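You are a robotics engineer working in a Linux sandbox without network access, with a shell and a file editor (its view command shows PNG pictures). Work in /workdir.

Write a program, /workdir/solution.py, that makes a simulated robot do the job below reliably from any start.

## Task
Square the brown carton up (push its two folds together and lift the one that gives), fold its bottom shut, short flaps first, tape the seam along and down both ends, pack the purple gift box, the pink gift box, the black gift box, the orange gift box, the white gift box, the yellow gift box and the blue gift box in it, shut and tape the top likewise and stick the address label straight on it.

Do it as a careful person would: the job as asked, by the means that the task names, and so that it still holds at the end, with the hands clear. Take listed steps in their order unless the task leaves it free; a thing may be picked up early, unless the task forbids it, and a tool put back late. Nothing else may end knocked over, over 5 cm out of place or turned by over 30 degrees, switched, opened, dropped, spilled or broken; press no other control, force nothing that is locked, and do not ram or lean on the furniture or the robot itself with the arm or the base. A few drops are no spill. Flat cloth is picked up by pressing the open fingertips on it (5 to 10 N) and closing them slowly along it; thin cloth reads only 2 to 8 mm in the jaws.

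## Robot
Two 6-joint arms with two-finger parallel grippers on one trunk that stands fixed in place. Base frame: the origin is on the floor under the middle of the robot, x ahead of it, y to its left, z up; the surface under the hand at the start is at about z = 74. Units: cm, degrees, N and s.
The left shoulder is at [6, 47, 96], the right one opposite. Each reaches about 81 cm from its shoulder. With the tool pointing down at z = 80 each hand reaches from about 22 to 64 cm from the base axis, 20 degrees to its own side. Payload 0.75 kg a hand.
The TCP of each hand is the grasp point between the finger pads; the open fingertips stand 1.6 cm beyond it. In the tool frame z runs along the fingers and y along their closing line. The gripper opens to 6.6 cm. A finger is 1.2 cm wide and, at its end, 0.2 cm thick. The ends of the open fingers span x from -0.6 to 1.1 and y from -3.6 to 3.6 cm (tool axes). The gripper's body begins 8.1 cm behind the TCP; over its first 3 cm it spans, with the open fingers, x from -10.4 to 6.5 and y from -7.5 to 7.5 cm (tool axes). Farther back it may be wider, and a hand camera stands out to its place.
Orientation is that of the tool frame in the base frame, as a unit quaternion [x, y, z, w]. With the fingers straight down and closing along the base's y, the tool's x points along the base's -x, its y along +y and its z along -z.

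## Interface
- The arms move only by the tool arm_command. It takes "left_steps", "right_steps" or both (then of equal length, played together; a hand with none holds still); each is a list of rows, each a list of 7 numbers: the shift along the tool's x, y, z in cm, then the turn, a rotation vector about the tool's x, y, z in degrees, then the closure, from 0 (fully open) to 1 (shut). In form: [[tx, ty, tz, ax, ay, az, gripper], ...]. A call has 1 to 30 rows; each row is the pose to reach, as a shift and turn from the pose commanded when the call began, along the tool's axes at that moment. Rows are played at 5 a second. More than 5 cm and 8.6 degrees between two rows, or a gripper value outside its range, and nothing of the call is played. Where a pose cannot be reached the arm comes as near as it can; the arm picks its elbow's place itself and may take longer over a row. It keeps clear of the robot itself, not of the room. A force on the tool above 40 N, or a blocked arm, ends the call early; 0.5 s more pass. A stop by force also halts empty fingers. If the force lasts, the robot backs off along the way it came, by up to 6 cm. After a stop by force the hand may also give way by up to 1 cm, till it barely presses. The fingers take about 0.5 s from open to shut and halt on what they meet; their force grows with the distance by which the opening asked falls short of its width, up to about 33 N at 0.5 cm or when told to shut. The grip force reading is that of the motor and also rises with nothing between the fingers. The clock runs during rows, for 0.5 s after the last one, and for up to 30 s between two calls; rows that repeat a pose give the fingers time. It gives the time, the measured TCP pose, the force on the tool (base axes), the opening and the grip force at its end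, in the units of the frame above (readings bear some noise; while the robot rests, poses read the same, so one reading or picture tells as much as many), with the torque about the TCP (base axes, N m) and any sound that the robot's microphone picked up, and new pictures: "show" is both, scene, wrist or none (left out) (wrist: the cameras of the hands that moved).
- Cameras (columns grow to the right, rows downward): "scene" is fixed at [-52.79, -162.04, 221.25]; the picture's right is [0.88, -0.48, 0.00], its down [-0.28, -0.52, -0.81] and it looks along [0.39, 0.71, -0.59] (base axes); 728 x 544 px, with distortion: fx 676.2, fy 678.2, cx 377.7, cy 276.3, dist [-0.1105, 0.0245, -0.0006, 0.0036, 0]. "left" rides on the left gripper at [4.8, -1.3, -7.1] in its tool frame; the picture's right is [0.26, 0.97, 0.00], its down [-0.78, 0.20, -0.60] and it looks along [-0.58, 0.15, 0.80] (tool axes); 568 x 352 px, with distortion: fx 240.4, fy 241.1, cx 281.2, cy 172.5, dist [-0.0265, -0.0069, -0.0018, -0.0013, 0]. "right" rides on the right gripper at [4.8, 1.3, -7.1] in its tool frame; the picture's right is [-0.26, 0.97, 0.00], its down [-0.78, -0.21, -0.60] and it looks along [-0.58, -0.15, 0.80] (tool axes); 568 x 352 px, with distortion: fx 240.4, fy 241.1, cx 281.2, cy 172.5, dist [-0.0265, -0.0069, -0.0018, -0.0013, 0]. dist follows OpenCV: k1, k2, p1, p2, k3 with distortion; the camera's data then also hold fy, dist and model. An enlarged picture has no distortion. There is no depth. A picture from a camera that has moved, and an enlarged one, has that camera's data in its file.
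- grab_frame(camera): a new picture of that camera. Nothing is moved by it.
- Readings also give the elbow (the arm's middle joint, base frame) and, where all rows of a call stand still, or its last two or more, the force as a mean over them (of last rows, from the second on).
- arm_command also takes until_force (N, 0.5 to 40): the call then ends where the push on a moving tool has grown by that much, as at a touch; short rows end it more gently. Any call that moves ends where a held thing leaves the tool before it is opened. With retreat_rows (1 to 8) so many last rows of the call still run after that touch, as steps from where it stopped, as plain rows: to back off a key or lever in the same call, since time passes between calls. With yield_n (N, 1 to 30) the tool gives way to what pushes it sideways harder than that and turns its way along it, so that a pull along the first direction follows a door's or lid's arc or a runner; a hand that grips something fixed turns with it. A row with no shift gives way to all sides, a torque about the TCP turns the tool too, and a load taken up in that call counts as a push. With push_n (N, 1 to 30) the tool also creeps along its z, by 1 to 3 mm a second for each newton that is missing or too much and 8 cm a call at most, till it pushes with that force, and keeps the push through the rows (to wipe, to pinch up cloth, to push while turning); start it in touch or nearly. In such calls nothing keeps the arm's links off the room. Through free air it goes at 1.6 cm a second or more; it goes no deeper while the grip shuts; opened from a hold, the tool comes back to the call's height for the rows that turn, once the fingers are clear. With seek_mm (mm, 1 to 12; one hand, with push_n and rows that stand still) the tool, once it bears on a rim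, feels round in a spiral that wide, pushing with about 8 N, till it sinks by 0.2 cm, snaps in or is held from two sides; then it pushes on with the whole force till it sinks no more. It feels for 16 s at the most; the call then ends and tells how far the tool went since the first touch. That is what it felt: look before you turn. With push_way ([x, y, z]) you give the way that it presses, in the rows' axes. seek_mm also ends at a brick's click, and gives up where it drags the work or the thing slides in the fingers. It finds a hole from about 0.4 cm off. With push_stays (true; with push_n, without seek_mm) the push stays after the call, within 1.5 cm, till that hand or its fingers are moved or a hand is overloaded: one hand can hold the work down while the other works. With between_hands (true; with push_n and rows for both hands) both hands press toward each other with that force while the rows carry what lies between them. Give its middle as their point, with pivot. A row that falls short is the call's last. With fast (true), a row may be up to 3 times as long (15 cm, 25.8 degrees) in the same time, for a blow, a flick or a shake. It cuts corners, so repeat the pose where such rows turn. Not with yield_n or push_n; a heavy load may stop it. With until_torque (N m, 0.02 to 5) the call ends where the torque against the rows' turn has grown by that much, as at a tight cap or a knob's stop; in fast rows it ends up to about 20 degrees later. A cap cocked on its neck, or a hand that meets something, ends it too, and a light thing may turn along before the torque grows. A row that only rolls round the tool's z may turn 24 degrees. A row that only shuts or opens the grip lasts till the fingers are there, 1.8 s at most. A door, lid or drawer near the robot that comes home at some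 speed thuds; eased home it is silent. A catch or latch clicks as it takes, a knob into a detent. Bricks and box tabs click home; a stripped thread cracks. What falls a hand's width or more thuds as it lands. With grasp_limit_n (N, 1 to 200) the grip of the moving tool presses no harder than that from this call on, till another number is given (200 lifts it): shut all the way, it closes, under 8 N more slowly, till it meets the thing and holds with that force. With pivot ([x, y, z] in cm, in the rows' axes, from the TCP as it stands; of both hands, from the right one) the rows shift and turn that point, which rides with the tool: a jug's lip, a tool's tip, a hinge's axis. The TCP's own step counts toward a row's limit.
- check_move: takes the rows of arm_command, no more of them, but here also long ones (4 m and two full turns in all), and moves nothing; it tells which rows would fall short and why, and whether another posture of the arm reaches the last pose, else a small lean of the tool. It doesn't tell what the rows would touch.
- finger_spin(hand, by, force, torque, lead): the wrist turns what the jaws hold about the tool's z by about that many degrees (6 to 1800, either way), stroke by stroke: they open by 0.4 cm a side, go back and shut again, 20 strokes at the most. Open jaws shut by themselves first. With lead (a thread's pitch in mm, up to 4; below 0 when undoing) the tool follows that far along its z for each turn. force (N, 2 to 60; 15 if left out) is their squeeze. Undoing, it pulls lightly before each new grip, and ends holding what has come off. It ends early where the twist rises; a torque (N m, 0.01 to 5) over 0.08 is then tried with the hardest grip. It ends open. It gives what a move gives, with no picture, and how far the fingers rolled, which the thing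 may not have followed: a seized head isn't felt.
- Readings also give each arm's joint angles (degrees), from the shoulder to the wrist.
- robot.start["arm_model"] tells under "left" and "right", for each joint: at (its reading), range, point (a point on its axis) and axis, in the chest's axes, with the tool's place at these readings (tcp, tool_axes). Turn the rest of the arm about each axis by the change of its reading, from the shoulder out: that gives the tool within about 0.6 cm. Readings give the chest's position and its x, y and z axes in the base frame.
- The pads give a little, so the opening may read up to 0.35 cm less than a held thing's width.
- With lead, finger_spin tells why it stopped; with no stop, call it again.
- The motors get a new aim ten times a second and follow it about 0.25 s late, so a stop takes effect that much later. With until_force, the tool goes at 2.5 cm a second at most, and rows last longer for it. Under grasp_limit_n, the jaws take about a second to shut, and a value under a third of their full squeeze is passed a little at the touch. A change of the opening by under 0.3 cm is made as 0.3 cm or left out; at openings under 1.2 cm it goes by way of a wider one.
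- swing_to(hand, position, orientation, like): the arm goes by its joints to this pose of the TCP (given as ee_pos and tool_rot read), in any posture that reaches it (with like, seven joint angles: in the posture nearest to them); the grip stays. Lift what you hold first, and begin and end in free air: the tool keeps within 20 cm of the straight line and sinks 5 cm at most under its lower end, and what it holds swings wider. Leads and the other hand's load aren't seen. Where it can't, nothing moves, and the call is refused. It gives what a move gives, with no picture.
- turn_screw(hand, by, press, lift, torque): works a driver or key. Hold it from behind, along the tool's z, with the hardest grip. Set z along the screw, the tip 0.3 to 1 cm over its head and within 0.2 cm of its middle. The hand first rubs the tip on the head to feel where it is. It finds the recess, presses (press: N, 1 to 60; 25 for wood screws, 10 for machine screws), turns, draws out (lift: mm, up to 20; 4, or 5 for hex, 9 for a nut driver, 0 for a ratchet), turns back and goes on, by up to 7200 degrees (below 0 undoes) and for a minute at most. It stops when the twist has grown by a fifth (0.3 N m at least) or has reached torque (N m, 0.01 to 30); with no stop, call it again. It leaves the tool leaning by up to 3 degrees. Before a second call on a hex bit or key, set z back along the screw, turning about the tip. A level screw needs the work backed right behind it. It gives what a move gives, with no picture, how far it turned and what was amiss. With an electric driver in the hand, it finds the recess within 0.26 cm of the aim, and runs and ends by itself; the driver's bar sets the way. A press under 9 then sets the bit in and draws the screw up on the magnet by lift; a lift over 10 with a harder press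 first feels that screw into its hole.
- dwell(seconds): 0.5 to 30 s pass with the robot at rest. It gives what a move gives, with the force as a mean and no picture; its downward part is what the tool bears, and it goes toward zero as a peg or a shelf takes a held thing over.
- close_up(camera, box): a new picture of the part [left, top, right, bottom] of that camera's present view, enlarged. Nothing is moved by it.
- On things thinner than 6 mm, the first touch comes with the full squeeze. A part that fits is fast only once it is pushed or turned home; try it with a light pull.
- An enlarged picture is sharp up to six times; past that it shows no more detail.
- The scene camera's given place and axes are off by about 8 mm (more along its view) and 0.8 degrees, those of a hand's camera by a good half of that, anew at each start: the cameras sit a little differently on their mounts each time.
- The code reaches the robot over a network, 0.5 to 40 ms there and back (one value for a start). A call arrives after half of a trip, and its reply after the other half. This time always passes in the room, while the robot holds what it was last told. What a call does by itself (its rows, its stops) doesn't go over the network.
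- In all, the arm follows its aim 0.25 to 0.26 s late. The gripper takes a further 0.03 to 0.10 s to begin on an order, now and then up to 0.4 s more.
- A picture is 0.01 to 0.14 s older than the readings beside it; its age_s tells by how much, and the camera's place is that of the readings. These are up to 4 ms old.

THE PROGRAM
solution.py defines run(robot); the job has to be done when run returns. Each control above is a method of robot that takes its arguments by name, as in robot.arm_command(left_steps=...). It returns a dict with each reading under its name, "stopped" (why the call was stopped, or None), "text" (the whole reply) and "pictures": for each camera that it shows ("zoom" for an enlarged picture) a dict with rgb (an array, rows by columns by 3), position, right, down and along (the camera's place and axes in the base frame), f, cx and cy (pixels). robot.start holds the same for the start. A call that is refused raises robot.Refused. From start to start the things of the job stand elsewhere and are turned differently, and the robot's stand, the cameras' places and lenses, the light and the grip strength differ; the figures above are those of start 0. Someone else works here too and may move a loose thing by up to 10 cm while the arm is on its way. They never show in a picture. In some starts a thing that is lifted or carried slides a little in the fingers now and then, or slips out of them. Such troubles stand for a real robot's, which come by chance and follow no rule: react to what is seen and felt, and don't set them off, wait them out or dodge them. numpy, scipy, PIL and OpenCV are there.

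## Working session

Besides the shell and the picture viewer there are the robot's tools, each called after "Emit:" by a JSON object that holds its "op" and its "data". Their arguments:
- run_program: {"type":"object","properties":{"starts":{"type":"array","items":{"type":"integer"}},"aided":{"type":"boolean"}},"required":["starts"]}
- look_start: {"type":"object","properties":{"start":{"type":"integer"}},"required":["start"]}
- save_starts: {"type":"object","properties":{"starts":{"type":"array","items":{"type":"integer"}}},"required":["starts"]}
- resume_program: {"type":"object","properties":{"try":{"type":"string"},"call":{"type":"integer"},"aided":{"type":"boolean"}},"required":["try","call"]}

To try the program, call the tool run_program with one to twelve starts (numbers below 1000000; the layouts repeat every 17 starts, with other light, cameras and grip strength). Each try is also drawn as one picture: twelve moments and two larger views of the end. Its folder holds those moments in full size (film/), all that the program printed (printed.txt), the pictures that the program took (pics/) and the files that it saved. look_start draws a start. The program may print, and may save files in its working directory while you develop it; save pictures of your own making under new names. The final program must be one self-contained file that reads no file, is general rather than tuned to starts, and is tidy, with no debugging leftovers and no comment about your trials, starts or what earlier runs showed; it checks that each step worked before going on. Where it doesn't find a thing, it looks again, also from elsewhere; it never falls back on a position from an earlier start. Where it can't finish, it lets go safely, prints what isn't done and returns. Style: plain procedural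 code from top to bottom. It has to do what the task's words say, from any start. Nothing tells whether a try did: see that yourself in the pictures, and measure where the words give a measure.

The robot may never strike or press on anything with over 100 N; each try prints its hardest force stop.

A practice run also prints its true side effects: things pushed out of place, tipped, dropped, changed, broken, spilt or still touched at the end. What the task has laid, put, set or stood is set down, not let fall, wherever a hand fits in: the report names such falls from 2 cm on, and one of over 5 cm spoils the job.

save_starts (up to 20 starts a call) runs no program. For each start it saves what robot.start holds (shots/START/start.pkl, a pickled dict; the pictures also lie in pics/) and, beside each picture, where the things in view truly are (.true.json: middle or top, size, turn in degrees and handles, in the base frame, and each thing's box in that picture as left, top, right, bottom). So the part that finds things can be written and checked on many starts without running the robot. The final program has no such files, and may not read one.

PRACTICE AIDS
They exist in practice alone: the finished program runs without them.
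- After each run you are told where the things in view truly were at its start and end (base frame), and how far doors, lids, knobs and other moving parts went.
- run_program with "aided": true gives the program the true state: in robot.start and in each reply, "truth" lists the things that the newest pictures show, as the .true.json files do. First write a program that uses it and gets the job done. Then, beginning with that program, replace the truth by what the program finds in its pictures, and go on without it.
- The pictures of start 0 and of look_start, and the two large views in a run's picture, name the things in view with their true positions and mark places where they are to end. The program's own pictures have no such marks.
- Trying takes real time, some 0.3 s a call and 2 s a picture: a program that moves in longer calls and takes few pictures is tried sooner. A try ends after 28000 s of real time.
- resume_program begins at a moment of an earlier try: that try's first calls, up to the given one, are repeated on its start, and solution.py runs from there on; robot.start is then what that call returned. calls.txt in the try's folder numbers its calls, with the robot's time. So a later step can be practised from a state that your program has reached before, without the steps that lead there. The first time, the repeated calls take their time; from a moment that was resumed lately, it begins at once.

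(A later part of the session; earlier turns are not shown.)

View /workdir/w/m.png

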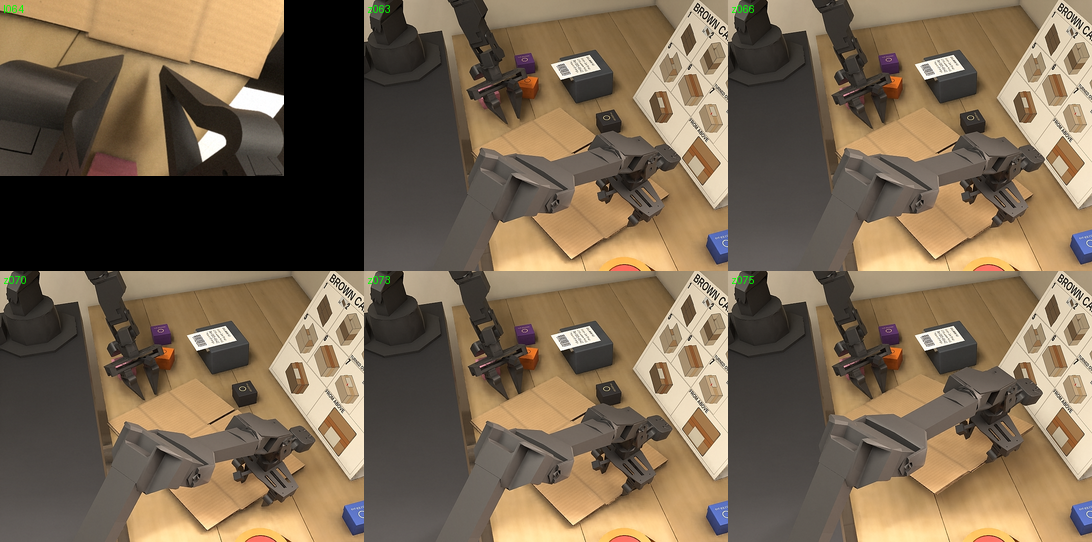

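```bash
cd /workdir; cat parts.txt; wc -l src/*.py; cat src/base.py src/motion.py
```

```text
src/base.py src/motion.py src/room.py src/vision.py src/shapes.py src/survey.py src/gifts.py src/carton.py src/setup.py src/flaps.py src/tape.py src/pack.py src/label.py
   124 src/base.py
   100 src/carton.py
   145 src/dev.py
   104 src/flaps.py
   152 src/gifts.py
   122 src/label.py
   189 src/motion.py
   126 src/motion0.py
   216 src/motion1.py
    78 src/pack.py
   213 src/room.py
   231 src/setup.py
    40 src/shapes.py
   298 src/survey.py
   203 src/tape.py
   248 src/vision.py
  2589 total
import numpy as np
import cv2
from scipy.optimize import linear_sum_assignment
from scipy.spatial.transform import Rotation

HANDS = ("left", "right")
X, Y, UP = np.eye(3)
TABLE = 74.0
UPPER_ARM, FOREARM, HAND_LENGTH, ELBOW_OFFSET = 30.6, 30.0, 20.0, 11.27
JOINT_LOW = np.array([-175.0, -104.0, 2.0, -175.0, -105.0, -175.0])
JOINT_HIGH = np.array([175.0, 70.0, 178.0, 175.0, 126.0, 175.0])
SIDE = {"left": 1.0, "right": -1.0}
SHOULDER_PLAN = np.array([6.0, 47.0, 96.0])
SHOULDER = {hand: SHOULDER_PLAN * (1, SIDE[hand], 1) for hand in HANDS}


def vec(*values):
    return np.array(values, float)


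def unit(v):
    v = np.asarray(v, float)
    return v / np.linalg.norm(v)


def turn(axis, degrees):
    return Rotation.from_rotvec(unit(axis) * np.radians(degrees)).as_matrix()


def pose(position, axes=None):
    T = np.eye(4)
    T[:3, 3] = position
    if axes is not None:
        T[:3, :3] = axes
    return T


def inv(T):
    return pose(-T[:3, :3].T @ T[:3, 3], T[:3, :3].T)


def apply(T, points):
    return np.asarray(points, float) @ T[:3, :3].T + T[:3, 3]


def rotvec(R):
    return np.degrees(Rotation.from_matrix(R).as_rotvec())


def from_rotvec(v):
    return Rotation.from_rotvec(np.radians(v)).as_matrix()


def tool_axes(along, closing):
    """Tool frame with the fingers along `along`, closing as near to `closing` as can be."""
    z = unit(along)
    y = unit(np.asarray(closing, float) - z * np.dot(closing, z))
    return np.column_stack([np.cross(y, z), y, z])


def heading(degrees):
    return vec(np.cos(np.radians(degrees)), np.sin(np.radians(degrees)), 0.0)


def bearing_of(direction):
    return np.degrees(np.arctan2(direction[1], direction[0]))


def wrap(degrees, period=360.0):
    return (degrees + period / 2) % period - period / 2


def blend(A, B, t):
    return pose(A[:3, 3] + t * (B[:3, 3] - A[:3, 3]),
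                A[:3, :3] @ from_rotvec(t * rotvec(A[:3, :3].T @ B[:3, :3])))


def rot_x(d):
    c, s = np.cos(np.radians(d)), np.sin(np.radians(d))
    return np.array([[1, 0, 0], [0, c, -s], [0, s, c]])


def rot_y(d):
    c, s = np.cos(np.radians(d)), np.sin(np.radians(d))
    return np.array([[c, 0, s], [0, 1, 0], [-s, 0, c]])


def rot_z(d):
    c, s = np.cos(np.radians(d)), np.sin(np.radians(d))
    return np.array([[c, -s, 0], [s, c, 0], [0, 0, 1]])


def arm_frames(hand, q):
    """Elbow, wrist and tool pose for the six joint angles."""
    s = SIDE[hand]
    waist = rot_z(-s * q[0])
    elbow = SHOULDER[hand] + waist @ rot_y(q[1] + ELBOW_OFFSET) @ UP * UPPER_ARM
    fore = waist @ rot_y(q[1] + q[2])
    wrist = elbow + fore @ UP * FOREARM
    axes = fore @ rot_z(-s * q[3]) @ rot_y(q[4]) @ rot_z(-s * q[5])
    return elbow, wrist, pose(wrist + axes[:, 2] * HAND_LENGTH, axes)


def arm_postures(hand, T):
    """Both wrist postures (elbow up) that give this tool pose, each with its margin to the joint limits."""
    s = SIDE[hand]
    w = T[:3, 3] - T[:3, 2] * HAND_LENGTH - SHOULDER[hand]
    reach = np.linalg.norm(w)
    cosine = (reach ** 2 - UPPER_ARM ** 2 - FOREARM ** 2) / (2 * UPPER_ARM * FOREARM)
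    if abs(cosine) > 1:
        return []
    bend = np.arccos(cosine)
    upper = np.degrees(np.arctan2(np.hypot(w[0], w[1]), w[2])
                       - np.arctan2(FOREARM * np.sin(bend), UPPER_ARM + FOREARM * cosine))
    q = [-s * np.degrees(np.arctan2(w[1], w[0])), upper - ELBOW_OFFSET, np.degrees(bend) + ELBOW_OFFSET]
    M = (rot_z(-s * q[0]) @ rot_y(q[1] + q[2])).T @ T[:3, :3]
    pitch = np.degrees(np.arccos(np.clip(M[2, 2], -1, 1)))
    first, last = np.degrees(np.arctan2(M[1, 2], M[0, 2])), np.degrees(np.arctan2(M[2, 1], -M[2, 0]))
    out = []
    for a, b, c in ((first, pitch, last), (wrap(first + 180), -pitch, wrap(last + 180))):
        full = np.array(q + [-s * a, b, -s * c])
        margin = min((full - JOINT_LOW).min(), (JOINT_HIGH - full).min(), np.degrees(bend) - 10)
        out.append((full, margin))
    return out


# ---------------------------------------------------------------- arms

FRICTION = vec(0.12, 0.35, 0.37, 0.12, 0.16, 0.23)
SAG_GAIN = vec(0.0, 0.155, 0.08, 0.8, 0.4, 1.0)
SAG_BIAS = vec(0.0, 0.15, 0.0, 0.0, 0.0, 0.0)
GIVE = vec(1.0, 0.3, 0.45, 3.0, 1.5, 3.0)
TIP = vec(0.25, 0.0, 1.6)
STATE = {}


class Trouble(Exception):
    """A step cannot be done or did not work."""


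def joint_lines(hand, q):
    """The six joint axes, a point on each, and the tool pose."""
    elbow, wrist, T = arm_frames(hand, q)
    s = SIDE[hand]
    waist = rot_z(-s * q[0])
    fore = waist @ rot_y(q[1] + q[2])
    axes = np.array([-s * UP, waist[:, 1], waist[:, 1], -s * fore[:, 2],
                     (fore @ rot_z(-s * q[3]))[:, 1], -s * T[:3, 2]])
    return axes, np.array([SHOULDER[hand], SHOULDER[hand], elbow, wrist, wrist, wrist]), T


def torques(axes, points, place, force):
    return (np.cross((place - points) / 100, force) * axes).sum(1)


def lead(hand, q, slack, press):
    """By how much the joints' aim must lead them, against weight, friction and what the tool presses on."""
    axes, points, T = joint_lines(hand, q)
    weight = np.zeros(6)
    for kg, centre, joints in ((0.8, 0.3 * points[1] + 0.7 * points[2], 2), (0.75, 0.4 * points[2] + 0.6 * points[3], 3),
                               (0.9, apply(T, (-1, 0, -13)), 6)):
        weight[:joints] += torques(axes, points, centre, -9.81 * kg * UP)[:joints]
    sag = SAG_BIAS + SAG_GAIN * weight
    friction = FRICTION + vec(0, 0.53 * abs(sag[1]), 0, 0, 0, 0)
    loads = [load for load in (STATE[hand]["load"], press) if load is not None]
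    return friction * slack - sag + GIVE * sum(torques(axes, points, apply(T, p), f) for p, f in loads)


def motor_angles(hand):
    return np.delete(STATE["reply"][hand + "_joint angles"], 2)


def joints(hand):
    return motor_angles(hand) + STATE[hand]["offsets"]


def at(hand):
    return arm_frames(hand, joints(hand))[2]


def motor_pose(hand, q):
    """The pose that the robot has to be given for these joint angles."""
    return shifted(arm_frames(hand, q - STATE[hand]["offsets"])[2], SHOULDER_PLAN * (1, SIDE[hand], 1) - SHOULDER[hand])


def opening(hand):
    return STATE["reply"][hand + "_grip_width"]


def goal(hand):
    return STATE[hand]["goal"]


def shifted(T, shift):
    return pose(T[:3, 3] + shift, T[:3, :3])


def lag(hand, point=TIP):
    return apply(at(hand), point) - apply(goal(hand), point)


def put(point, place, axes):
    """The tool pose with these axes that brings this point of the tool to that place."""
    return pose(np.asarray(place, float) - axes @ np.asarray(point, float), axes)


def lean(direction, degrees):
    return -UP * np.cos(np.radians(degrees)) + unit(direction) * np.sin(np.radians(degrees))


def posture(hand, T, near):
    """The joint angles for this pose that lie nearest to `near`, and their margin to the limits."""
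    postures = arm_postures(hand, T)
    if not postures:
        return near, -99.0
    return min(postures, key=lambda p: np.abs(p[0] - near).sum())


def call(name, **arguments):
    reply = getattr(STATE["robot"], name)(**arguments)
    if "left_ee_pos" in reply:
        STATE["reply"] = reply
    return reply


def begin(robot):
    STATE.update(robot=robot, reply=robot.start)
    for hand in HANDS:
        STATE[hand] = dict(offsets=np.zeros(6), grip=0.0, busy=False, load=None, held=np.zeros((0, 4)), slack=np.zeros(6))
        STATE[hand].update(q=joints(hand), goal=at(hand), aim=at(hand))


def swing(hand, q):
    """Goes straight by the joints to these angles; it also puts the known aim in step with the robot's."""
    arm = STATE[hand]
    slack = np.clip((q - joints(hand)) / 0.5, -1, 1)
    aimed = q + lead(hand, q, slack, None)
    aim = motor_pose(hand, aimed)
    reply = call("swing_to", hand=hand, position=aim[:3, 3].tolist(), like=np.insert(aimed - arm["offsets"], 2, 0.0).tolist(),
                 orientation=Rotation.from_matrix(aim[:3, :3]).as_quat().tolist())
    arm.update(goal=arm_frames(hand, q)[2], q=q, slack=slack, aim=aim)
    return not reply["stopped"]


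def steps_needed(starts, ends, cm, degrees):
    steps = [inv(A) @ B for A, B in zip(starts, ends)]
    longest = max(max(np.linalg.norm(s[:3, 3]) / cm, np.linalg.norm(rotvec(s[:3, :3])) / degrees) for s in steps)
    return max(1, int(np.ceil(longest - 1e-6)))


def next_row(hand, last, T, press):
    q, margin = posture(hand, T, last["q"])
    if margin < -3:
        raise Trouble("the %s hand cannot reach %s" % (hand, T[:3, 3].round()))
    slack = np.clip(last["slack"] + (q - last["q"]) / 0.15, -1, 1)
    return dict(goal=T, q=q, slack=slack, aim=motor_pose(hand, q + lead(hand, q, slack, press)))


def plan_rows(ways, cm, degrees, press):
    """Cuts the hands' ways into short rows that are played together."""
    rows = [{hand: STATE[hand] for hand in ways}]
    for k in range(max(len(way) for way in ways.values())):
        starts = {hand: rows[-1][hand]["goal"] for hand in ways}
        ends = {hand: way[min(k, len(way) - 1)] for hand, way in ways.items()}
        count = steps_needed(starts.values(), ends.values(), cm, degrees)
        for i in range(count):
            last, row = rows[-1], {}
            for hand in ways:
                pressing = press[hand][k] if isinstance(press.get(hand), list) else press.get(hand)
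                row[hand] = next_row(hand, last[hand], blend(starts[hand], ends[hand], (i + 1) / count), pressing)
            parts = steps_needed([last[hand]["aim"] for hand in ways], [row[hand]["aim"] for hand in ways], 4.8, 8.3)
            rows += [{hand: dict(row[hand], aim=blend(last[hand]["aim"], row[hand]["aim"], (j + 1) / parts)) for hand in ways}
                     for j in range(parts)]
    return rows[1:]


def move(left=None, right=None, cm=3.0, degrees=6.5, press=None, hold=0, **options):
    """Takes the hands through poses in straight lines. `press` gives, by hand, a point of the tool and its force."""
    ways = {hand: way if isinstance(way, list) else [way] for hand, way in zip(HANDS, (left, right)) if way is not None}
    rows = plan_rows(ways, cm, degrees, press or {})
    rows += rows[-1:] * hold
    for first in range(0, len(rows), 30):
        part, steps = rows[first:first + 30], {}
        for hand in ways:
            relative = [inv(STATE[hand]["aim"]) @ row[hand]["aim"] for row in part]
            steps[hand + "_steps"] = [[*T[:3, 3].tolist(), *rotvec(T[:3, :3]).tolist(), STATE[hand]["grip"]] for T in relative]
        reply = call("arm_command", **steps, **options)
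        for hand in ways:
            STATE[hand].update(part[-1][hand])
        if reply["stopped"] or "out of reach" in reply["text"]:
            print("stopped:", reply["stopped"] or [line for line in reply["text"].split("\n") if "out of reach" in line])
            for hand in ways:
                swing(hand, joints(hand))
            return False
    return True


def fingers(hand, closure, rows=3, **options):
    STATE[hand]["grip"] = closure
    call("arm_command", **{hand + "_steps": [[0, 0, 0, 0, 0, 0, closure]] * rows}, **options)


def follow(hand, way):
    """For each posture that the way can begin in: the joint angles all along it, and their least margin to the limits."""
    for q, margin in arm_postures(hand, way[0]):
        postures = [q]
        for A, B in zip(way, way[1:]):
            count = steps_needed([A], [B], 3.0, 6.0) if margin > -5 else 0
            for i in range(count):
                q, room = posture(hand, blend(A, B, (i + 1) / count), postures[-1])
                margin = min(margin, room, 40 - np.abs(q - postures[-1]).max())
                postures.append(q)
        yield postures, margin
```

```bash
cd /workdir; cat src/room.py
```

```text
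# ---------------------------------------------------------------- keeping clear

ROOM = {}
BERTH = 3.0


def prism(T, outline, low, high):
    """A convex solid: the corners of its lower and upper face, anticlockwise. Over eight corners a face, it counts as round."""
    outline = np.asarray(outline, float)
    return np.array([apply(T, np.column_stack([outline, np.full(len(outline), z)])) for z in (low, high)])


def block(T, low, high):
    return prism(T, [(low[0], low[1]), (high[0], low[1]), (high[0], high[1]), (low[0], high[1])], low[2], high[2])


def drum(T, centre, radius, low, high, corners=32):
    angles = np.linspace(0, 2 * np.pi, corners, endpoint=False)
    return prism(T, np.column_stack([np.cos(angles), np.sin(angles)]) * radius + centre[:2], low, high)


def stand_solids(margin=0.0):
    return [block(np.eye(4), (-24, -61, 77), (17.6 + margin, 61, 83.8 + margin)), block(np.eye(4), (-24, -7, 70), (-8, 7, 165))]


def furnish():
    """The robot's stand, the table and the walls, as blocks that the arms keep out of."""
    here = np.eye(4)
    ROOM.update(table=[block(here, (10, -120, 60), (100, 90, TABLE))],
                room=[block(here, (85, -120, 60), (100, 90, 200)), block(here, (-40, 64, 60), (100, 90, 200))],
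                neighbour=[block(here, (20, -120, 60), (100, -66, 92)), block(here, (55, -120, 60), (100, -62, 112))],
                stand=stand_solids(1.5))


def hand_balls(hand):
    """Balls that cover the hand, in the tool's frame: a centre and a radius each."""
    half = opening(hand) / 2
    fingers_ = [(0.25 + edge * (0.25 + 0.18 * back), side * (half + 0.1 + 0.17 * back), 1.6 - back, 0.3 + 0.19 * back)
                for side in (1, -1) for edge in (1, -1) for back in (0.25, 1.2, 2.3, 3.6, 5.0, 6.6)]
    rail = [(0, y, -8.8, 2.4) for y in (-5.6, -2.8, 0, 2.8, 5.6)]
    return np.array(fingers_ + rail + [(4.8, -1.3 * SIDE[hand], -8.2, 2.5), (-8.5, 0, -12, 3.4), (-4.5, 0, -12.3, 3),
                                       (0, 0, -13, 3.8), (0, 0, -19, 4)])


def balls_along(first, last, count, radius):
    return np.column_stack([np.linspace(first, last, count), np.full(count, radius)])


def arm_balls(hand, q):
    """Balls that cover the hand, what it holds and the arm, in the base frame; the last five are the arm's foot."""
    elbow, wrist, T = arm_frames(hand, q)
    balls = np.vstack([hand_balls(hand), STATE[hand]["held"]])
    knee = SHOULDER[hand] + rot_z(-SIDE[hand] * q[0]) @ rot_y(q[1]) @ UP * 30
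    return np.vstack([np.column_stack([apply(T, balls[:, :3]), balls[:, 3]]), balls_along(wrist, elbow, 7, 4.5)[1:],
                      balls_along(knee, SHOULDER[hand], 7, 4.0)[:6], balls_along(SHOULDER[hand], SHOULDER[hand] - 8 * UP, 2, 8.5)])


def other(hand):
    return HANDS[hand == "left"]


def ruler(blocks):
    """A function that tells the gaps between each of these blocks and some balls."""
    blocks = np.array(blocks)
    edges = np.stack([blocks[:, 0, 1], blocks[:, 0, 3], blocks[:, 1, 0]], 1) - blocks[:, :1, 0]
    centres, sizes = blocks.mean((1, 2)), np.linalg.norm(edges, axis=2)
    axes = (edges / sizes[..., None]).transpose(0, 2, 1)

    def gaps(balls):
        beyond = np.abs((balls[:, :3] - centres[:, None]) @ axes) - sizes[:, None] / 2
        return np.linalg.norm(beyond.clip(0), axis=2) + beyond.max(2).clip(max=0) - balls[:, 3]

    return gaps


def blocks_but(ignore):
    return [solid for name, solids in ROOM.items() if name not in ignore for solid in solids]


def gauge(hand, ignore=()):
    """A function that tells, for joint angles, the gap between this arm and each block, and last the other arm or its own foot."""
    outside, beside = ruler(blocks_but(ignore)), arm_balls(hand, joints(hand))[-2:]
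    if other(hand) not in ignore:
        beside = np.vstack([beside, arm_balls(other(hand), joints(other(hand))) + (0, 0, 0, 1)])

    def gaps(q):
        balls = arm_balls(hand, q)[:-5]
        apart = np.linalg.norm(balls[:, None, :3] - beside[:, :3], axis=2) - balls[:, 3:] - beside[:, 3]
        return np.append(outside(balls).min(1), apart.min())

    return gaps


def sweep(a, b):
    """About how far the hand goes between two postures, in cm."""
    return np.abs(b - a) @ vec(0.9, 0.9, 0.7, 0.35, 0.35, 0.2)


def lever(hand, q):
    """How far out from the line between the finger pads the hand's load hangs."""
    axes, load = arm_frames(hand, q)[2][:3, :3], STATE[hand]["load"]
    return 0.0 if load is None else abs(np.cross(axes @ load[0], UP) @ axes[:, 1])


def route(hand, first, last):
    """Postures by which the arm gets from one to the other without touching anything or letting a load swing in the fingers."""
    room = gauge(hand)
    gaps = lambda q: np.append(room(q), BERTH + 5 - lever(hand, q))
    need = np.minimum(BERTH, np.minimum(gaps(first), gaps(last)) - 0.3)

    def free(a, b):
        return all((gaps(q) >= need).all() for q in np.linspace(a, b, 3 + int(sweep(a, b) / 2.5)))

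    if free(first, last):
        return [last]
    chance = np.random.default_rng(0)
    stops, ends = [], [arm_frames(hand, q)[2] for q in (first, last)]
    for t, wide in zip(chance.uniform(-0.2, 1.2, 700).clip(0, 1), chance.uniform(0.2, 1.3, 700)):
        between, T = first + t * (last - first), shifted(blend(*ends, t), wide * (12 * UP + 10 * chance.normal(size=3)))
        stops += [between + wide * chance.normal(size=6) * (25, 30, 30, 30, 30, 25), posture(hand, T, between)[0]]
    stops = [q for q in stops if (q > JOINT_LOW + 12).all() and (q < JOINT_HIGH - 4).all() and abs(q[4]) > 10
             and 25 < q[2] < 150 and (gaps(q) >= need + 1).all()]
    ahead, behind = [], []
    for stop in sorted(stops, key=lambda q: sweep(first, q) + sweep(q, last)):
        reached, leads = free(first, stop), free(stop, last)
        if reached and leads:
            return [stop, last]
        for a, b in [(stop, b) for b in behind[:8] if reached] + [(a, stop) for a in ahead[:8] if leads]:
            if free(a, b):
                return [a, b, last]
        ahead, behind = ahead + [stop] * reached, behind + [stop] * leads
    raise Trouble("the %s arm has no free way" % hand)


def glide(hand, first, last):
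    """Swings between two postures; in parts where the tool would stray far from the straight line, or the robot finds no way."""
    postures = np.linspace(first, last, 13)
    path = np.array([arm_frames(hand, q)[2][:3, 3] for q in postures])
    stray = np.linalg.norm(path - np.linspace(path[0], path[-1], 13), axis=1).max()
    if stray < 14 and path[:, 2].min() > path[[0, -1], 2].min() - 3:
        try:
            if swing(hand, last):
                return
            raise Trouble("the %s arm met something on its way" % hand)
        except STATE["robot"].Refused:
            if sweep(first, last) < 15:
                move(**{hand: [arm_frames(hand, q)[2] for q in postures[3::3]]})
                return
    middle = next((postures[k] for k in (6, 5, 7, 4, 8) if abs(postures[k, 4]) > 10), postures[6])
    glide(hand, first, middle)
    glide(hand, middle, last)


def travel(hand, q):
    """Takes the arm through free air to these joint angles."""
    stops = [joints(hand)] + route(hand, joints(hand), q)
    for first, last in zip(stops, stops[1:]):
        glide(hand, first, last)


def rate(hand, ways, ignore=(), reach=12.0, gap=1.5):
    """Of these ways, the first that the arm can follow with room to spare, else the best one: its merit (1 at best,
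    below 0 if it cannot be followed), its number, the way itself and the posture that it begins in."""
    gaps, best = gauge(hand, ignore), (-9.0, None, None, None)
    for number, way in enumerate(ways):
        for postures, margin in follow(hand, way):
            if margin / reach > best[0]:
                merit = min(margin / reach, min(gaps(q).min() for q in postures) / gap, 1.0)
                best = max(best, (merit - sweep(joints(hand), postures[0]) / 5000, number, way, postures[0]), key=lambda item: item[0])
        if best[0] > 0.93:
            break
    return best


def choose(hand, ways, ignore=(), reach=12.0, gap=1.5):
    merit, _, way, q = rate(hand, ways, ignore, reach, gap)
    if merit < -0.3:
        raise Trouble("the %s hand cannot get there" % hand)
    return way, q


def set_out(hand, ways, ignore=(), reach=12.0, gap=1.5):
    """Chooses one of the ways and takes the arm to its first pose."""
    way, q = choose(hand, ways, ignore, reach, gap)
    travel(hand, q)
    return way


def set_out_both(ways, ignore=(), reach=12.0, gap=1.5):
    """Chooses a way for each hand, so that the two can be played together, and takes the arms to their first poses."""
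    rated = [sorted((rate(hand, [way], (*ignore, other(hand)), reach, gap) for way in ways[hand]), key=lambda item: -round(item[0], 1))[:8]
             for hand in HANDS]
    bodies = [[np.array([arm_balls(hand, posture(hand, T, item[3])[0]) for T in item[2]]) for item in items if item[0] > -0.3]
              for hand, items in zip(HANDS, rated)]
    best = -0.3, None
    for left, a in zip(rated[0], bodies[0]):
        for right, b in zip(rated[1], bodies[1]):
            apart = np.linalg.norm(a[:, :, None, :3] - b[:, None, :, :3], axis=3) - a[:, :, None, 3] - b[:, None, :, 3]
            merit = min(left[0], right[0], apart.min() / 1.5)
            best = (merit, (left, right)) if merit > best[0] + 0.08 else best
    if best[1] is None:
        raise Trouble("the hands cannot get there together")
    for hand, item in zip(HANDS, best[1]):
        travel(hand, item[3])
    return [item[2] for item in best[1]]


def facing(hand, place, along, roll=0.0):
    """Tool axes with the fingers this way and the camera toward the shoulder, then rolled."""
    outward = unit((np.asarray(place) - SHOULDER[hand]) * (1, 1, 0))
    return tool_axes(along, np.cross(UP, outward)) @ rot_z(roll)
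```

```bash
cd /workdir; cat src/setup.py; cat src/carton.py
```

```text
# ---------------------------------------------------------------- setting the carton up

DIAGONAL = -50.0


def workplace():
    return vec(max(37.0, STATE["edge"] + 8.5), -3.0, DIAGONAL)


def anvil_way(F, along):
    """The left hand, half open, standing on the table behind the left fold."""
    T = F @ put(TIP, (-13.3, along, -0.2), tool_axes(lean(X, 27), -Y))
    return [shifted(T, 10 * UP), shifted(T, 2 * UP), T]


def pusher(F, along, flip, x, z, slope=12.0):
    """The open right hand with the inside of its rear finger's tip at this place of the carton's cross-section."""
    return F @ put((0.25, 3.3 * flip, 1.6), (x, along, z), tool_axes(lean(-X, slope), flip * X))


def pusher_way(F, along, flip, first, last):
    """The right hand comes down beside the right fold, and carries it on an arc from one angle of the wall to another."""
    fold = lambda angle: vec(10.6 + 17 * np.cos(np.radians(angle)), 0.3 + 17 * np.sin(np.radians(angle)))
    x, z = fold(first) + (2.8, -0.2)
    way = [pusher(F, along, flip, x, z + rise, np.interp(first, (20, 120), (12, 45))) for rise in (8 if first < 8 else 4, 2, 0)]
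    for angle in np.linspace(first, last, 24):
        x, z = fold(angle) + unit((-13.4, 0.3) - fold(angle)) * np.interp(angle, (2, 30, 60, 120), (3.2, 2.6, 1.6, 1.2))
        way.append(pusher(F, along, flip, x, z, np.interp(angle, (20, 120), (12, 45))))
    return way


def fold_places(F, ignore):
    """Where along the folds the hands have the most room, and how much."""
    options = []
    for along in (0, -2, 2, -4, 4):
        left = rate("left", [anvil_way(F, np.clip(along, -3, 3))], ignore)
        right = rate("right", [pusher_way(F, along, flip, 2, 100) for flip in (1, -1)], ignore)
        options.append((min(left[0], right[0]) - 0.05 * abs(along), along))
    return max(options)


def drag_ways(hand, F, G):
    """A shut hand bears on the flat carton with the back of a finger, and takes it from F to G."""
    ways = []
    for way_in in (SIDE[hand] * X, Y, unit(Y + SIDE[hand] * X)):
        for flip in (1, -1):
            T = put(TIP, (7 - 11 * SIDE[hand], 0, -0.1), tool_axes(lean(way_in, 25), flip * way_in))
            ways.append([shifted(F @ T, 6 * UP)] + [blend(F, G, t) @ T for t in (0, 0.5, 1)] + [shifted(G @ T, 6 * UP)])
    return ways


def squaring_place():
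    """The nearest place for the flat carton where it can be squared and stood up."""
    now, fixed, best = PLACES["carton"], ("carton", "table", *GIFTS, *HANDS), (-99, None)
    rim = [(x, y, z) for x in range(-12, 30, 2) for y in (-13.3, -6.5, 0, 6.5, 13.3) for z in (1, 5)]
    places = [vec(*(now[:2] + shift[:2] + 8.5 * (heading(now[2]) - heading(yaw))[:2]), yaw) for shift in disc(7.5, 1.5) for yaw in (now[2], -82, -90)]
    for place in sorted(places, key=lambda place: np.linalg.norm((place - now) / (1, 1, 4))):
        G, cost = flat_pose(*place), 0.2 * far_off(place) + 0.03 * np.linalg.norm((place - now) / (1, 1, 4))
        merit = min(ruler(blocks_but(fixed))(np.column_stack([apply(G, rim), np.zeros(len(rim))])).min() / 2, 0.8)
        if merit - cost > best[0]:
            merit = min(merit, fold_places(G, fixed)[0])
        if merit - cost > best[0]:
            merit = min(merit, rate("left", standing_ways(carton_pose(*place), workplace()), fixed)[0])
        best = max(best, (merit - cost, place), key=lambda item: item[0])
    return best[1]


def make_room(place):
    """Moves the gift boxes that lie where the hands or the carton will have to be, or that the carton would hide."""
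    F, G, W = flat_pose(*PLACES["carton"]), flat_pose(*place), flat_pose(*workplace())
    busy = [block(G, (-22, -6.5, 0), (35, 6.5, 9)), block(W, (-14.5, -11, 0), (14.5, 11, 9)), block(W @ pose((0, 0, 0), rot_z(-40)), (-14.5, -11, 0), (14.5, 11, 9))]
    if far_off(place):
        busy += [block(blend(F, G, t), (-12, -13.5, 0), (29, 13.5, 9)) for t in (0.5, 1)]
    busy.append(block(np.eye(4), (40, -20, TABLE), (80, 16, TABLE + 9)))
    for name in sorted(GIFTS, key=lambda name: -np.hypot(*(PLACES[name] - PLACES["carton"])[:2])):
        if ruler(busy)(vec(*PLACES[name][:2], TABLE + 2, 3.3)[None]).min() < 0:
            move_aside(name, busy)


def far_off(place):
    return np.hypot(*(place - PLACES["carton"])[:2]) > 1.4 or abs(place[2] - PLACES["carton"][2]) > 4


def find_flat():
    F = flat_pose(*PLACES["carton"])
    find_again("left", "carton", [peek(hand, apply(F, (x, 0, 1)), tilt=10) for hand, x in zip(HANDS, (-8, 25))] + [zoom(apply(F, (8, 0, 0)), 24)])


def lay_ready():
    """Slides the flat carton to where there is room to square it."""
    find_flat()
    place = squaring_place()
    for attempt in range(3):
        make_room(place)
        if not far_off(place):
            return
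        for hand in HANDS:
            fingers(hand, 1.0)
        F, G = flat_pose(*PLACES["carton"]), flat_pose(*place)
        left, right = set_out_both({hand: drag_ways(hand, F, G) for hand in HANDS}, ("carton", "table"))
        move(left[1:], right[1:], cm=1.0)
        note("carton", place)
        find_flat()


def square():
    """Pushes the carton's two folds together till the right one rises, and so far over that it springs back to square."""
    expect(place=PLACES.pop("carton"), shear=88.0)
    del ROOM["carton"]
    for attempt in range(4):
        F, angle, ignore = flat_pose(*CARTON["numbers"][:3]), max(2.0, 90 - angle_of("shear")), (*SHELL, "table")
        fingers("left", 0.5)
        fingers("right", 0.0)
        along = fold_places(F, (*ignore, *HANDS))[1]
        left = set_out("left", [anvil_way(F, np.clip(along, -3, 3))], (*ignore, "right"), gap=1.0)
        right = set_out("right", [pusher_way(F, along, flip, angle, 100) for flip in (1, -1)], (*ignore, "left"), gap=1.0)
        move(left[1], right[1])
        move(left[2], shifted(right[2], -1.2 * UP) if angle < 8 else right[2], cm=0.7)
        if angle < 8:
            error = lag("right")[2] - 0.5 - 0.2 * attempt
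            right = [shifted(T, error * UP) for T in right]
            move(right=right[2], cm=0.5)
        move(right=right[3], cm=0.7)
        move(right=right[4:])
        for _ in range(5):
            if lag("right")[2] < 1.2:
                move(right=shifted(goal("right"), F[:3, :3] @ (-0.3, 0, -1.0)), cm=0.7)
        call("dwell", seconds=15)
        move(right=[shifted(right[-1], F[:3, :3] @ shift) for shift in ((0, 0, 0), (4, 0, 1.5), (10, 0, 5), (10, 0, 9))], cm=1.5)
        move(left=[shifted(goal("left"), F[:3, :3] @ shift) for shift in ((-1.5, 0, 2), (-6, 0, 16))])
        expect(place=(*apply(F, (5, 0, 0))[:2], CARTON["numbers"][2]), shear=0.0)
        inspect(7.0, [dict(CARTON, numbers=numbers) for numbers in varied(CARTON["numbers"], 3, (20, 40, 88))], shear=(-20, 88))
        if abs(angle_of("shear")) < 9:
            return
    raise Trouble("the carton would not stay square")


def standing_way(C, S, flip, slant):
    """The left hand takes the upper long flap of the lying carton C and swings it up till it stands at S."""
    G = pose((-4.5, HALF[1], 11.2), tool_axes(rot_y(-slant) @ -UP, flip * Y))
    first = C @ pose(G[:3, 3], rot_x(-12) @ G[:3, :3])
    last = S @ pose(G[:3, 3], rot_x(-11) @ G[:3, :3])
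    back = shifted(first, -6 * (C @ G)[:3, 2])
    way = [shifted(back, 6 * UP), back, first]
    for t in np.linspace(0, 1, 7):
        T, tilts = blend(first, last, t), np.radians(89 * t + vec(0, 4, 8))
        way.append(pose((*T[:2, 3], TABLE + 2 + (17.2 * np.cos(tilts) + (11.5 + S[2, 3] - TABLE) * np.sin(tilts)).max()), T[:3, :3]))
    return way + [shifted(S @ G, -0.3 * UP)]


def standing_ways(C, place):
    return [standing_way(C, upright_pose(*place), flip, slant) for slant in (25, 40, 55, 10) for flip in (1, -1)]


def stand_up():
    """Stands the lying carton up at the workplace, with the flaps that face the robot on top."""
    for attempt in range(4):
        fingers("left", 0.0)
        stand_aside("right", upright_pose(*workplace())[None, :3, 3])
        way = set_out("left", standing_ways(carton_now(), workplace()), SHELL)
        move(left=way[1])
        move(left=way[2], cm=1.5)
        fingers("left", 1.0, 6, grasp_limit_n=200)
        move(left=way[3:], cm=1.5, degrees=4)
        fingers("left", 0.5)
        move(left=shifted(goal("left"), 7 * UP - 4 * goal("left")[:3, 2]))
        before = dict(CARTON)
        CARTON["lying"] = False
        expect(place=workplace())
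        inspect(4.0, [before])
        if not CARTON["lying"]:
            return set_straight()
    raise Trouble("could not stand the carton up")


def set_straight():
    """Takes the standing carton by its near long flap, and draws it to the workplace if it is off."""
    for attempt in range(3):
        off = CARTON["numbers"][:3] - workplace()
        if np.hypot(*off[:2]) < 2.0 and abs(off[2]) < 6:
            return
        C, S = carton_now(), upright_pose(*workplace())
        grips = [hinge_of("near")[0] @ pose((0, 0, 0), rot_x(-angle_of("near"))) @ pose((0, 0, 6.8), tool_axes(lean(X, slant), flip * Y))
                 for slant in (0, 20, -20, 35, -35) for flip in (1, -1)]
        fingers("right", 0.3)
        stand_aside("left", S[None, :3, 3])
        way = set_out("right", [[C @ G @ pose((0, 0, -6))] + [blend(C, S, t) @ G for t in (0, 0.33, 0.66, 1)] for G in grips], SHELL)
        move(right=way[1], cm=1.5)
        fingers("right", 1.0, 5, grasp_limit_n=200)
        move(right=way[2:], cm=1.0, degrees=3)
        fingers("right", 0.5)
        move(right=goal("right") @ pose((0, 0, -7)))
        expect(place=workplace())
        inspect(4.0)


def tipping_way(hand, C, L, flip, swing_):
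    """A shut hand presses the back of a finger on an end wall, and rolls the carton from C onto its far wall, at L."""
    way_in = SIDE[hand] * X
    hold = lambda gap: put((0.25, flip * 0.2, 1.6), vec(0, -5.3, 0.3) - way_in * (HALF[0] + 0.3 + gap),
                           rot_x(swing_) @ tool_axes(lean(way_in, 28), flip * way_in))
    way = [shifted(C @ hold(3), 4 * UP), C @ hold(2), C @ hold(-0.8)]
    for t in np.linspace(0, 1, 10):
        B = blend(C, pose(L[:3, 3], L[:3, :3] @ rot_x(90)), t) @ pose((0, 0, 0), rot_x(-90 * t))
        low = apply(B, [(0, y, z) for y in (-8.9, 8.9) for z in (-13.7, 5.2)])[:, 2].min()
        way.append(shifted(B, (TABLE + 1.5 - low) * UP) @ hold(-0.8))
    return way + [L @ hold(-0.8), L @ hold(2), shifted(L @ hold(3), 8 * UP)]


def tip_over():
    """Rolls the carton between both hands from its open top onto its side, with that top toward the robot."""
    place = vec(workplace()[0] + 4, -3, -90)
    for attempt in range(4):
        C, L = carton_now(), flat_pose(*place, TABLE + HALF[1] + BOARD) @ pose((0, 0, 0), rot_x(-90))
        for hand in HANDS:
            fingers(hand, 1.0)
        left, right = set_out_both({hand: [tipping_way(hand, C, L, flip, swing_) for swing_ in (60, 50) for flip in (1, -1)] for hand in HANDS}, SHELL)
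        move(left[1], right[1], hold=2)
        move(left[2], right[2], cm=1.0)
        move(left[3:-3], right[3:-3], cm=2.0, degrees=4)
        move(left[-3:-1], right[-3:-1], cm=1.0)
        move(left[-1], right[-1])
        before = dict(CARTON)
        CARTON.update(lying=True, bottom=True)
        expect(place=place, shear=0, **dict.fromkeys(FLAPS, 0))
        inspect(4.0, [before])
        if CARTON["lying"]:
            return
    raise Trouble("could not turn the carton over")


# ---------------------------------------------------------------- the opened carton

# Its frame: x along the seam, toward the right arm; z toward the flaps that are being worked on.
HALF, SHORT_HINGE, FLAP, BOARD = vec(12.15, 8.7, 5.05), 4.7, 8.6, 0.175
FLAPS = dict(near=Y, far=-Y, lefthand=X, righthand=-X)
SHELL = ("walls", *FLAPS)
CARTON = dict(lying=True, bottom=False, numbers=np.zeros(8))


def upright_pose(x, y, yaw):
    return flat_pose(x, y, yaw, TABLE + HALF[2] + (BOARD if CARTON["bottom"] else FLAP))


def carton_pose(x, y, yaw, shear=0.0):
    """The middle of the carton. Lying, it is placed by the wall that it lies on."""
    if CARTON["lying"]:
        return flat_pose(x, y, yaw) @ pose(rot_y(shear) @ UP * HALF[1] + BOARD * UP, rot_x(90))
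    return upright_pose(x, y, yaw)


def carton_now():
    return carton_pose(*CARTON["numbers"][:4])


def hinge_of(flap, shear=0.0):
    """The frame of a flap's crease in the carton's frame, with y inward; and half its length."""
    inward, skew = FLAPS[flap], rot_z(-shear)
    if inward[1]:
        return pose(-skew @ inward * HALF[1] + HALF[2] * UP, tool_axes(UP, inward)), HALF[0]
    return pose(-inward * HALF[0] + SHORT_HINGE * UP, tool_axes(UP, skew @ inward)), HALF[1]


def carton_parts(x, y, yaw, shear, *angles):
    C, parts = carton_pose(x, y, yaw, shear), dict(walls=[])
    for flap, angle in zip(FLAPS, angles):
        H, half = hinge_of(flap, shear)
        parts[flap] = [block(C @ H @ pose((0, 0, 0), rot_x(-angle)), (0.25 - half, -BOARD, 0), (half - 0.25, BOARD, FLAP))]
        parts["walls"].append(block(C @ H, (-half, -BOARD, -2 * H[2, 3] - FLAP * (not CARTON["bottom"])), (half, BOARD, 0)))
    if CARTON["bottom"]:
        parts["walls"].append(block(C, -HALF - (0, 0, BOARD), HALF * (1, 1, -1) + (0, 0, 3 * BOARD)))
    return parts


def carton_solids(*numbers):
    return sum(carton_parts(*numbers).values(), [])


def expect(**changes):
    """Notes what has been done to the carton: its place (x, y, yaw), its shear or the angles of its flaps."""
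    numbers = CARTON["numbers"].copy()
    for name, value in changes.items():
        numbers[slice(3) if name == "place" else 3 + ("shear", *FLAPS).index(name)] = value
    CARTON["numbers"] = numbers
    ROOM.update(carton_parts(*numbers))


def angle_of(flap):
    return CARTON["numbers"][3 + ("shear", *FLAPS).index(flap)]


def fit_carton(views, reach, unsure):
    """The carton's numbers as the views show them, and the share of its edges that are met. `unsure` gives ranges of angles."""
    numbers, others = CARTON["numbers"], lying_about()
    numbers = search(views, carton_solids, varied(numbers, 2, np.linspace(-3, 3, 7) * min(reach, 8) ** 0.8), reach, max(0.6, reach / 9), others)[0]
    for name, (low, high) in unsure.items():
        index = 3 + ("shear", *FLAPS).index(name)
        numbers = search(views, carton_solids, varied(numbers, index, np.arange(low, high + 1, 4) - numbers[index]), 1.0 * (index == 3), 0.5, others)[0]
    return fit_edges(views, lambda x: carton_solids(*x), numbers, (1, 1, 3, 4, 6, 6, 6, 6), (7, 5, 3, 2), others=others)[::2]


def inspect(reach=3.0, instead=(), **unsure):
    """Looks at the carton with all cameras and notes how it stands: about as expected, or else in one of the other states."""
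    views, states = [], [dict(CARTON), *instead]
    for bearing, tilt, further in ((0, 35, reach), (50, 30, 12.0), (-50, 30, 20.0)):
        middle = carton_now()[:3, 3] + 3 * UP
        views += [peek(hand, middle, bearing, tilt, distance=36) for hand in HANDS] + [zoom(middle, 22 + further)]
        fits = []
        for state in states:
            CARTON.update(state)
            fits.append((*fit_carton(views, further, unsure), state))
        numbers, share, state = max(fits, key=lambda fit: fit[1])
        print("inspect", numbers.round(1), [round(fit[1], 2) for fit in fits])
        CARTON.update(dict(state, numbers=numbers) if share > 0.4 else states[0])
        expect()
        if share > 0.4:
            return views
    raise Trouble("the carton is not as it should be")


def glance(hand):
    """Notes how the carton has shifted, without moving the hands."""
    views = [look(hand), zoom(carton_now()[:3, 3], 26)]
    for reach in (3.0, 12.0):
        numbers, share = fit_carton(views, reach, {})
        print("glance", numbers.round(1), round(share, 2))
        if share > 0.35:
            return expect(place=numbers[:3])
    raise Trouble("the carton is not as it should be")
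```

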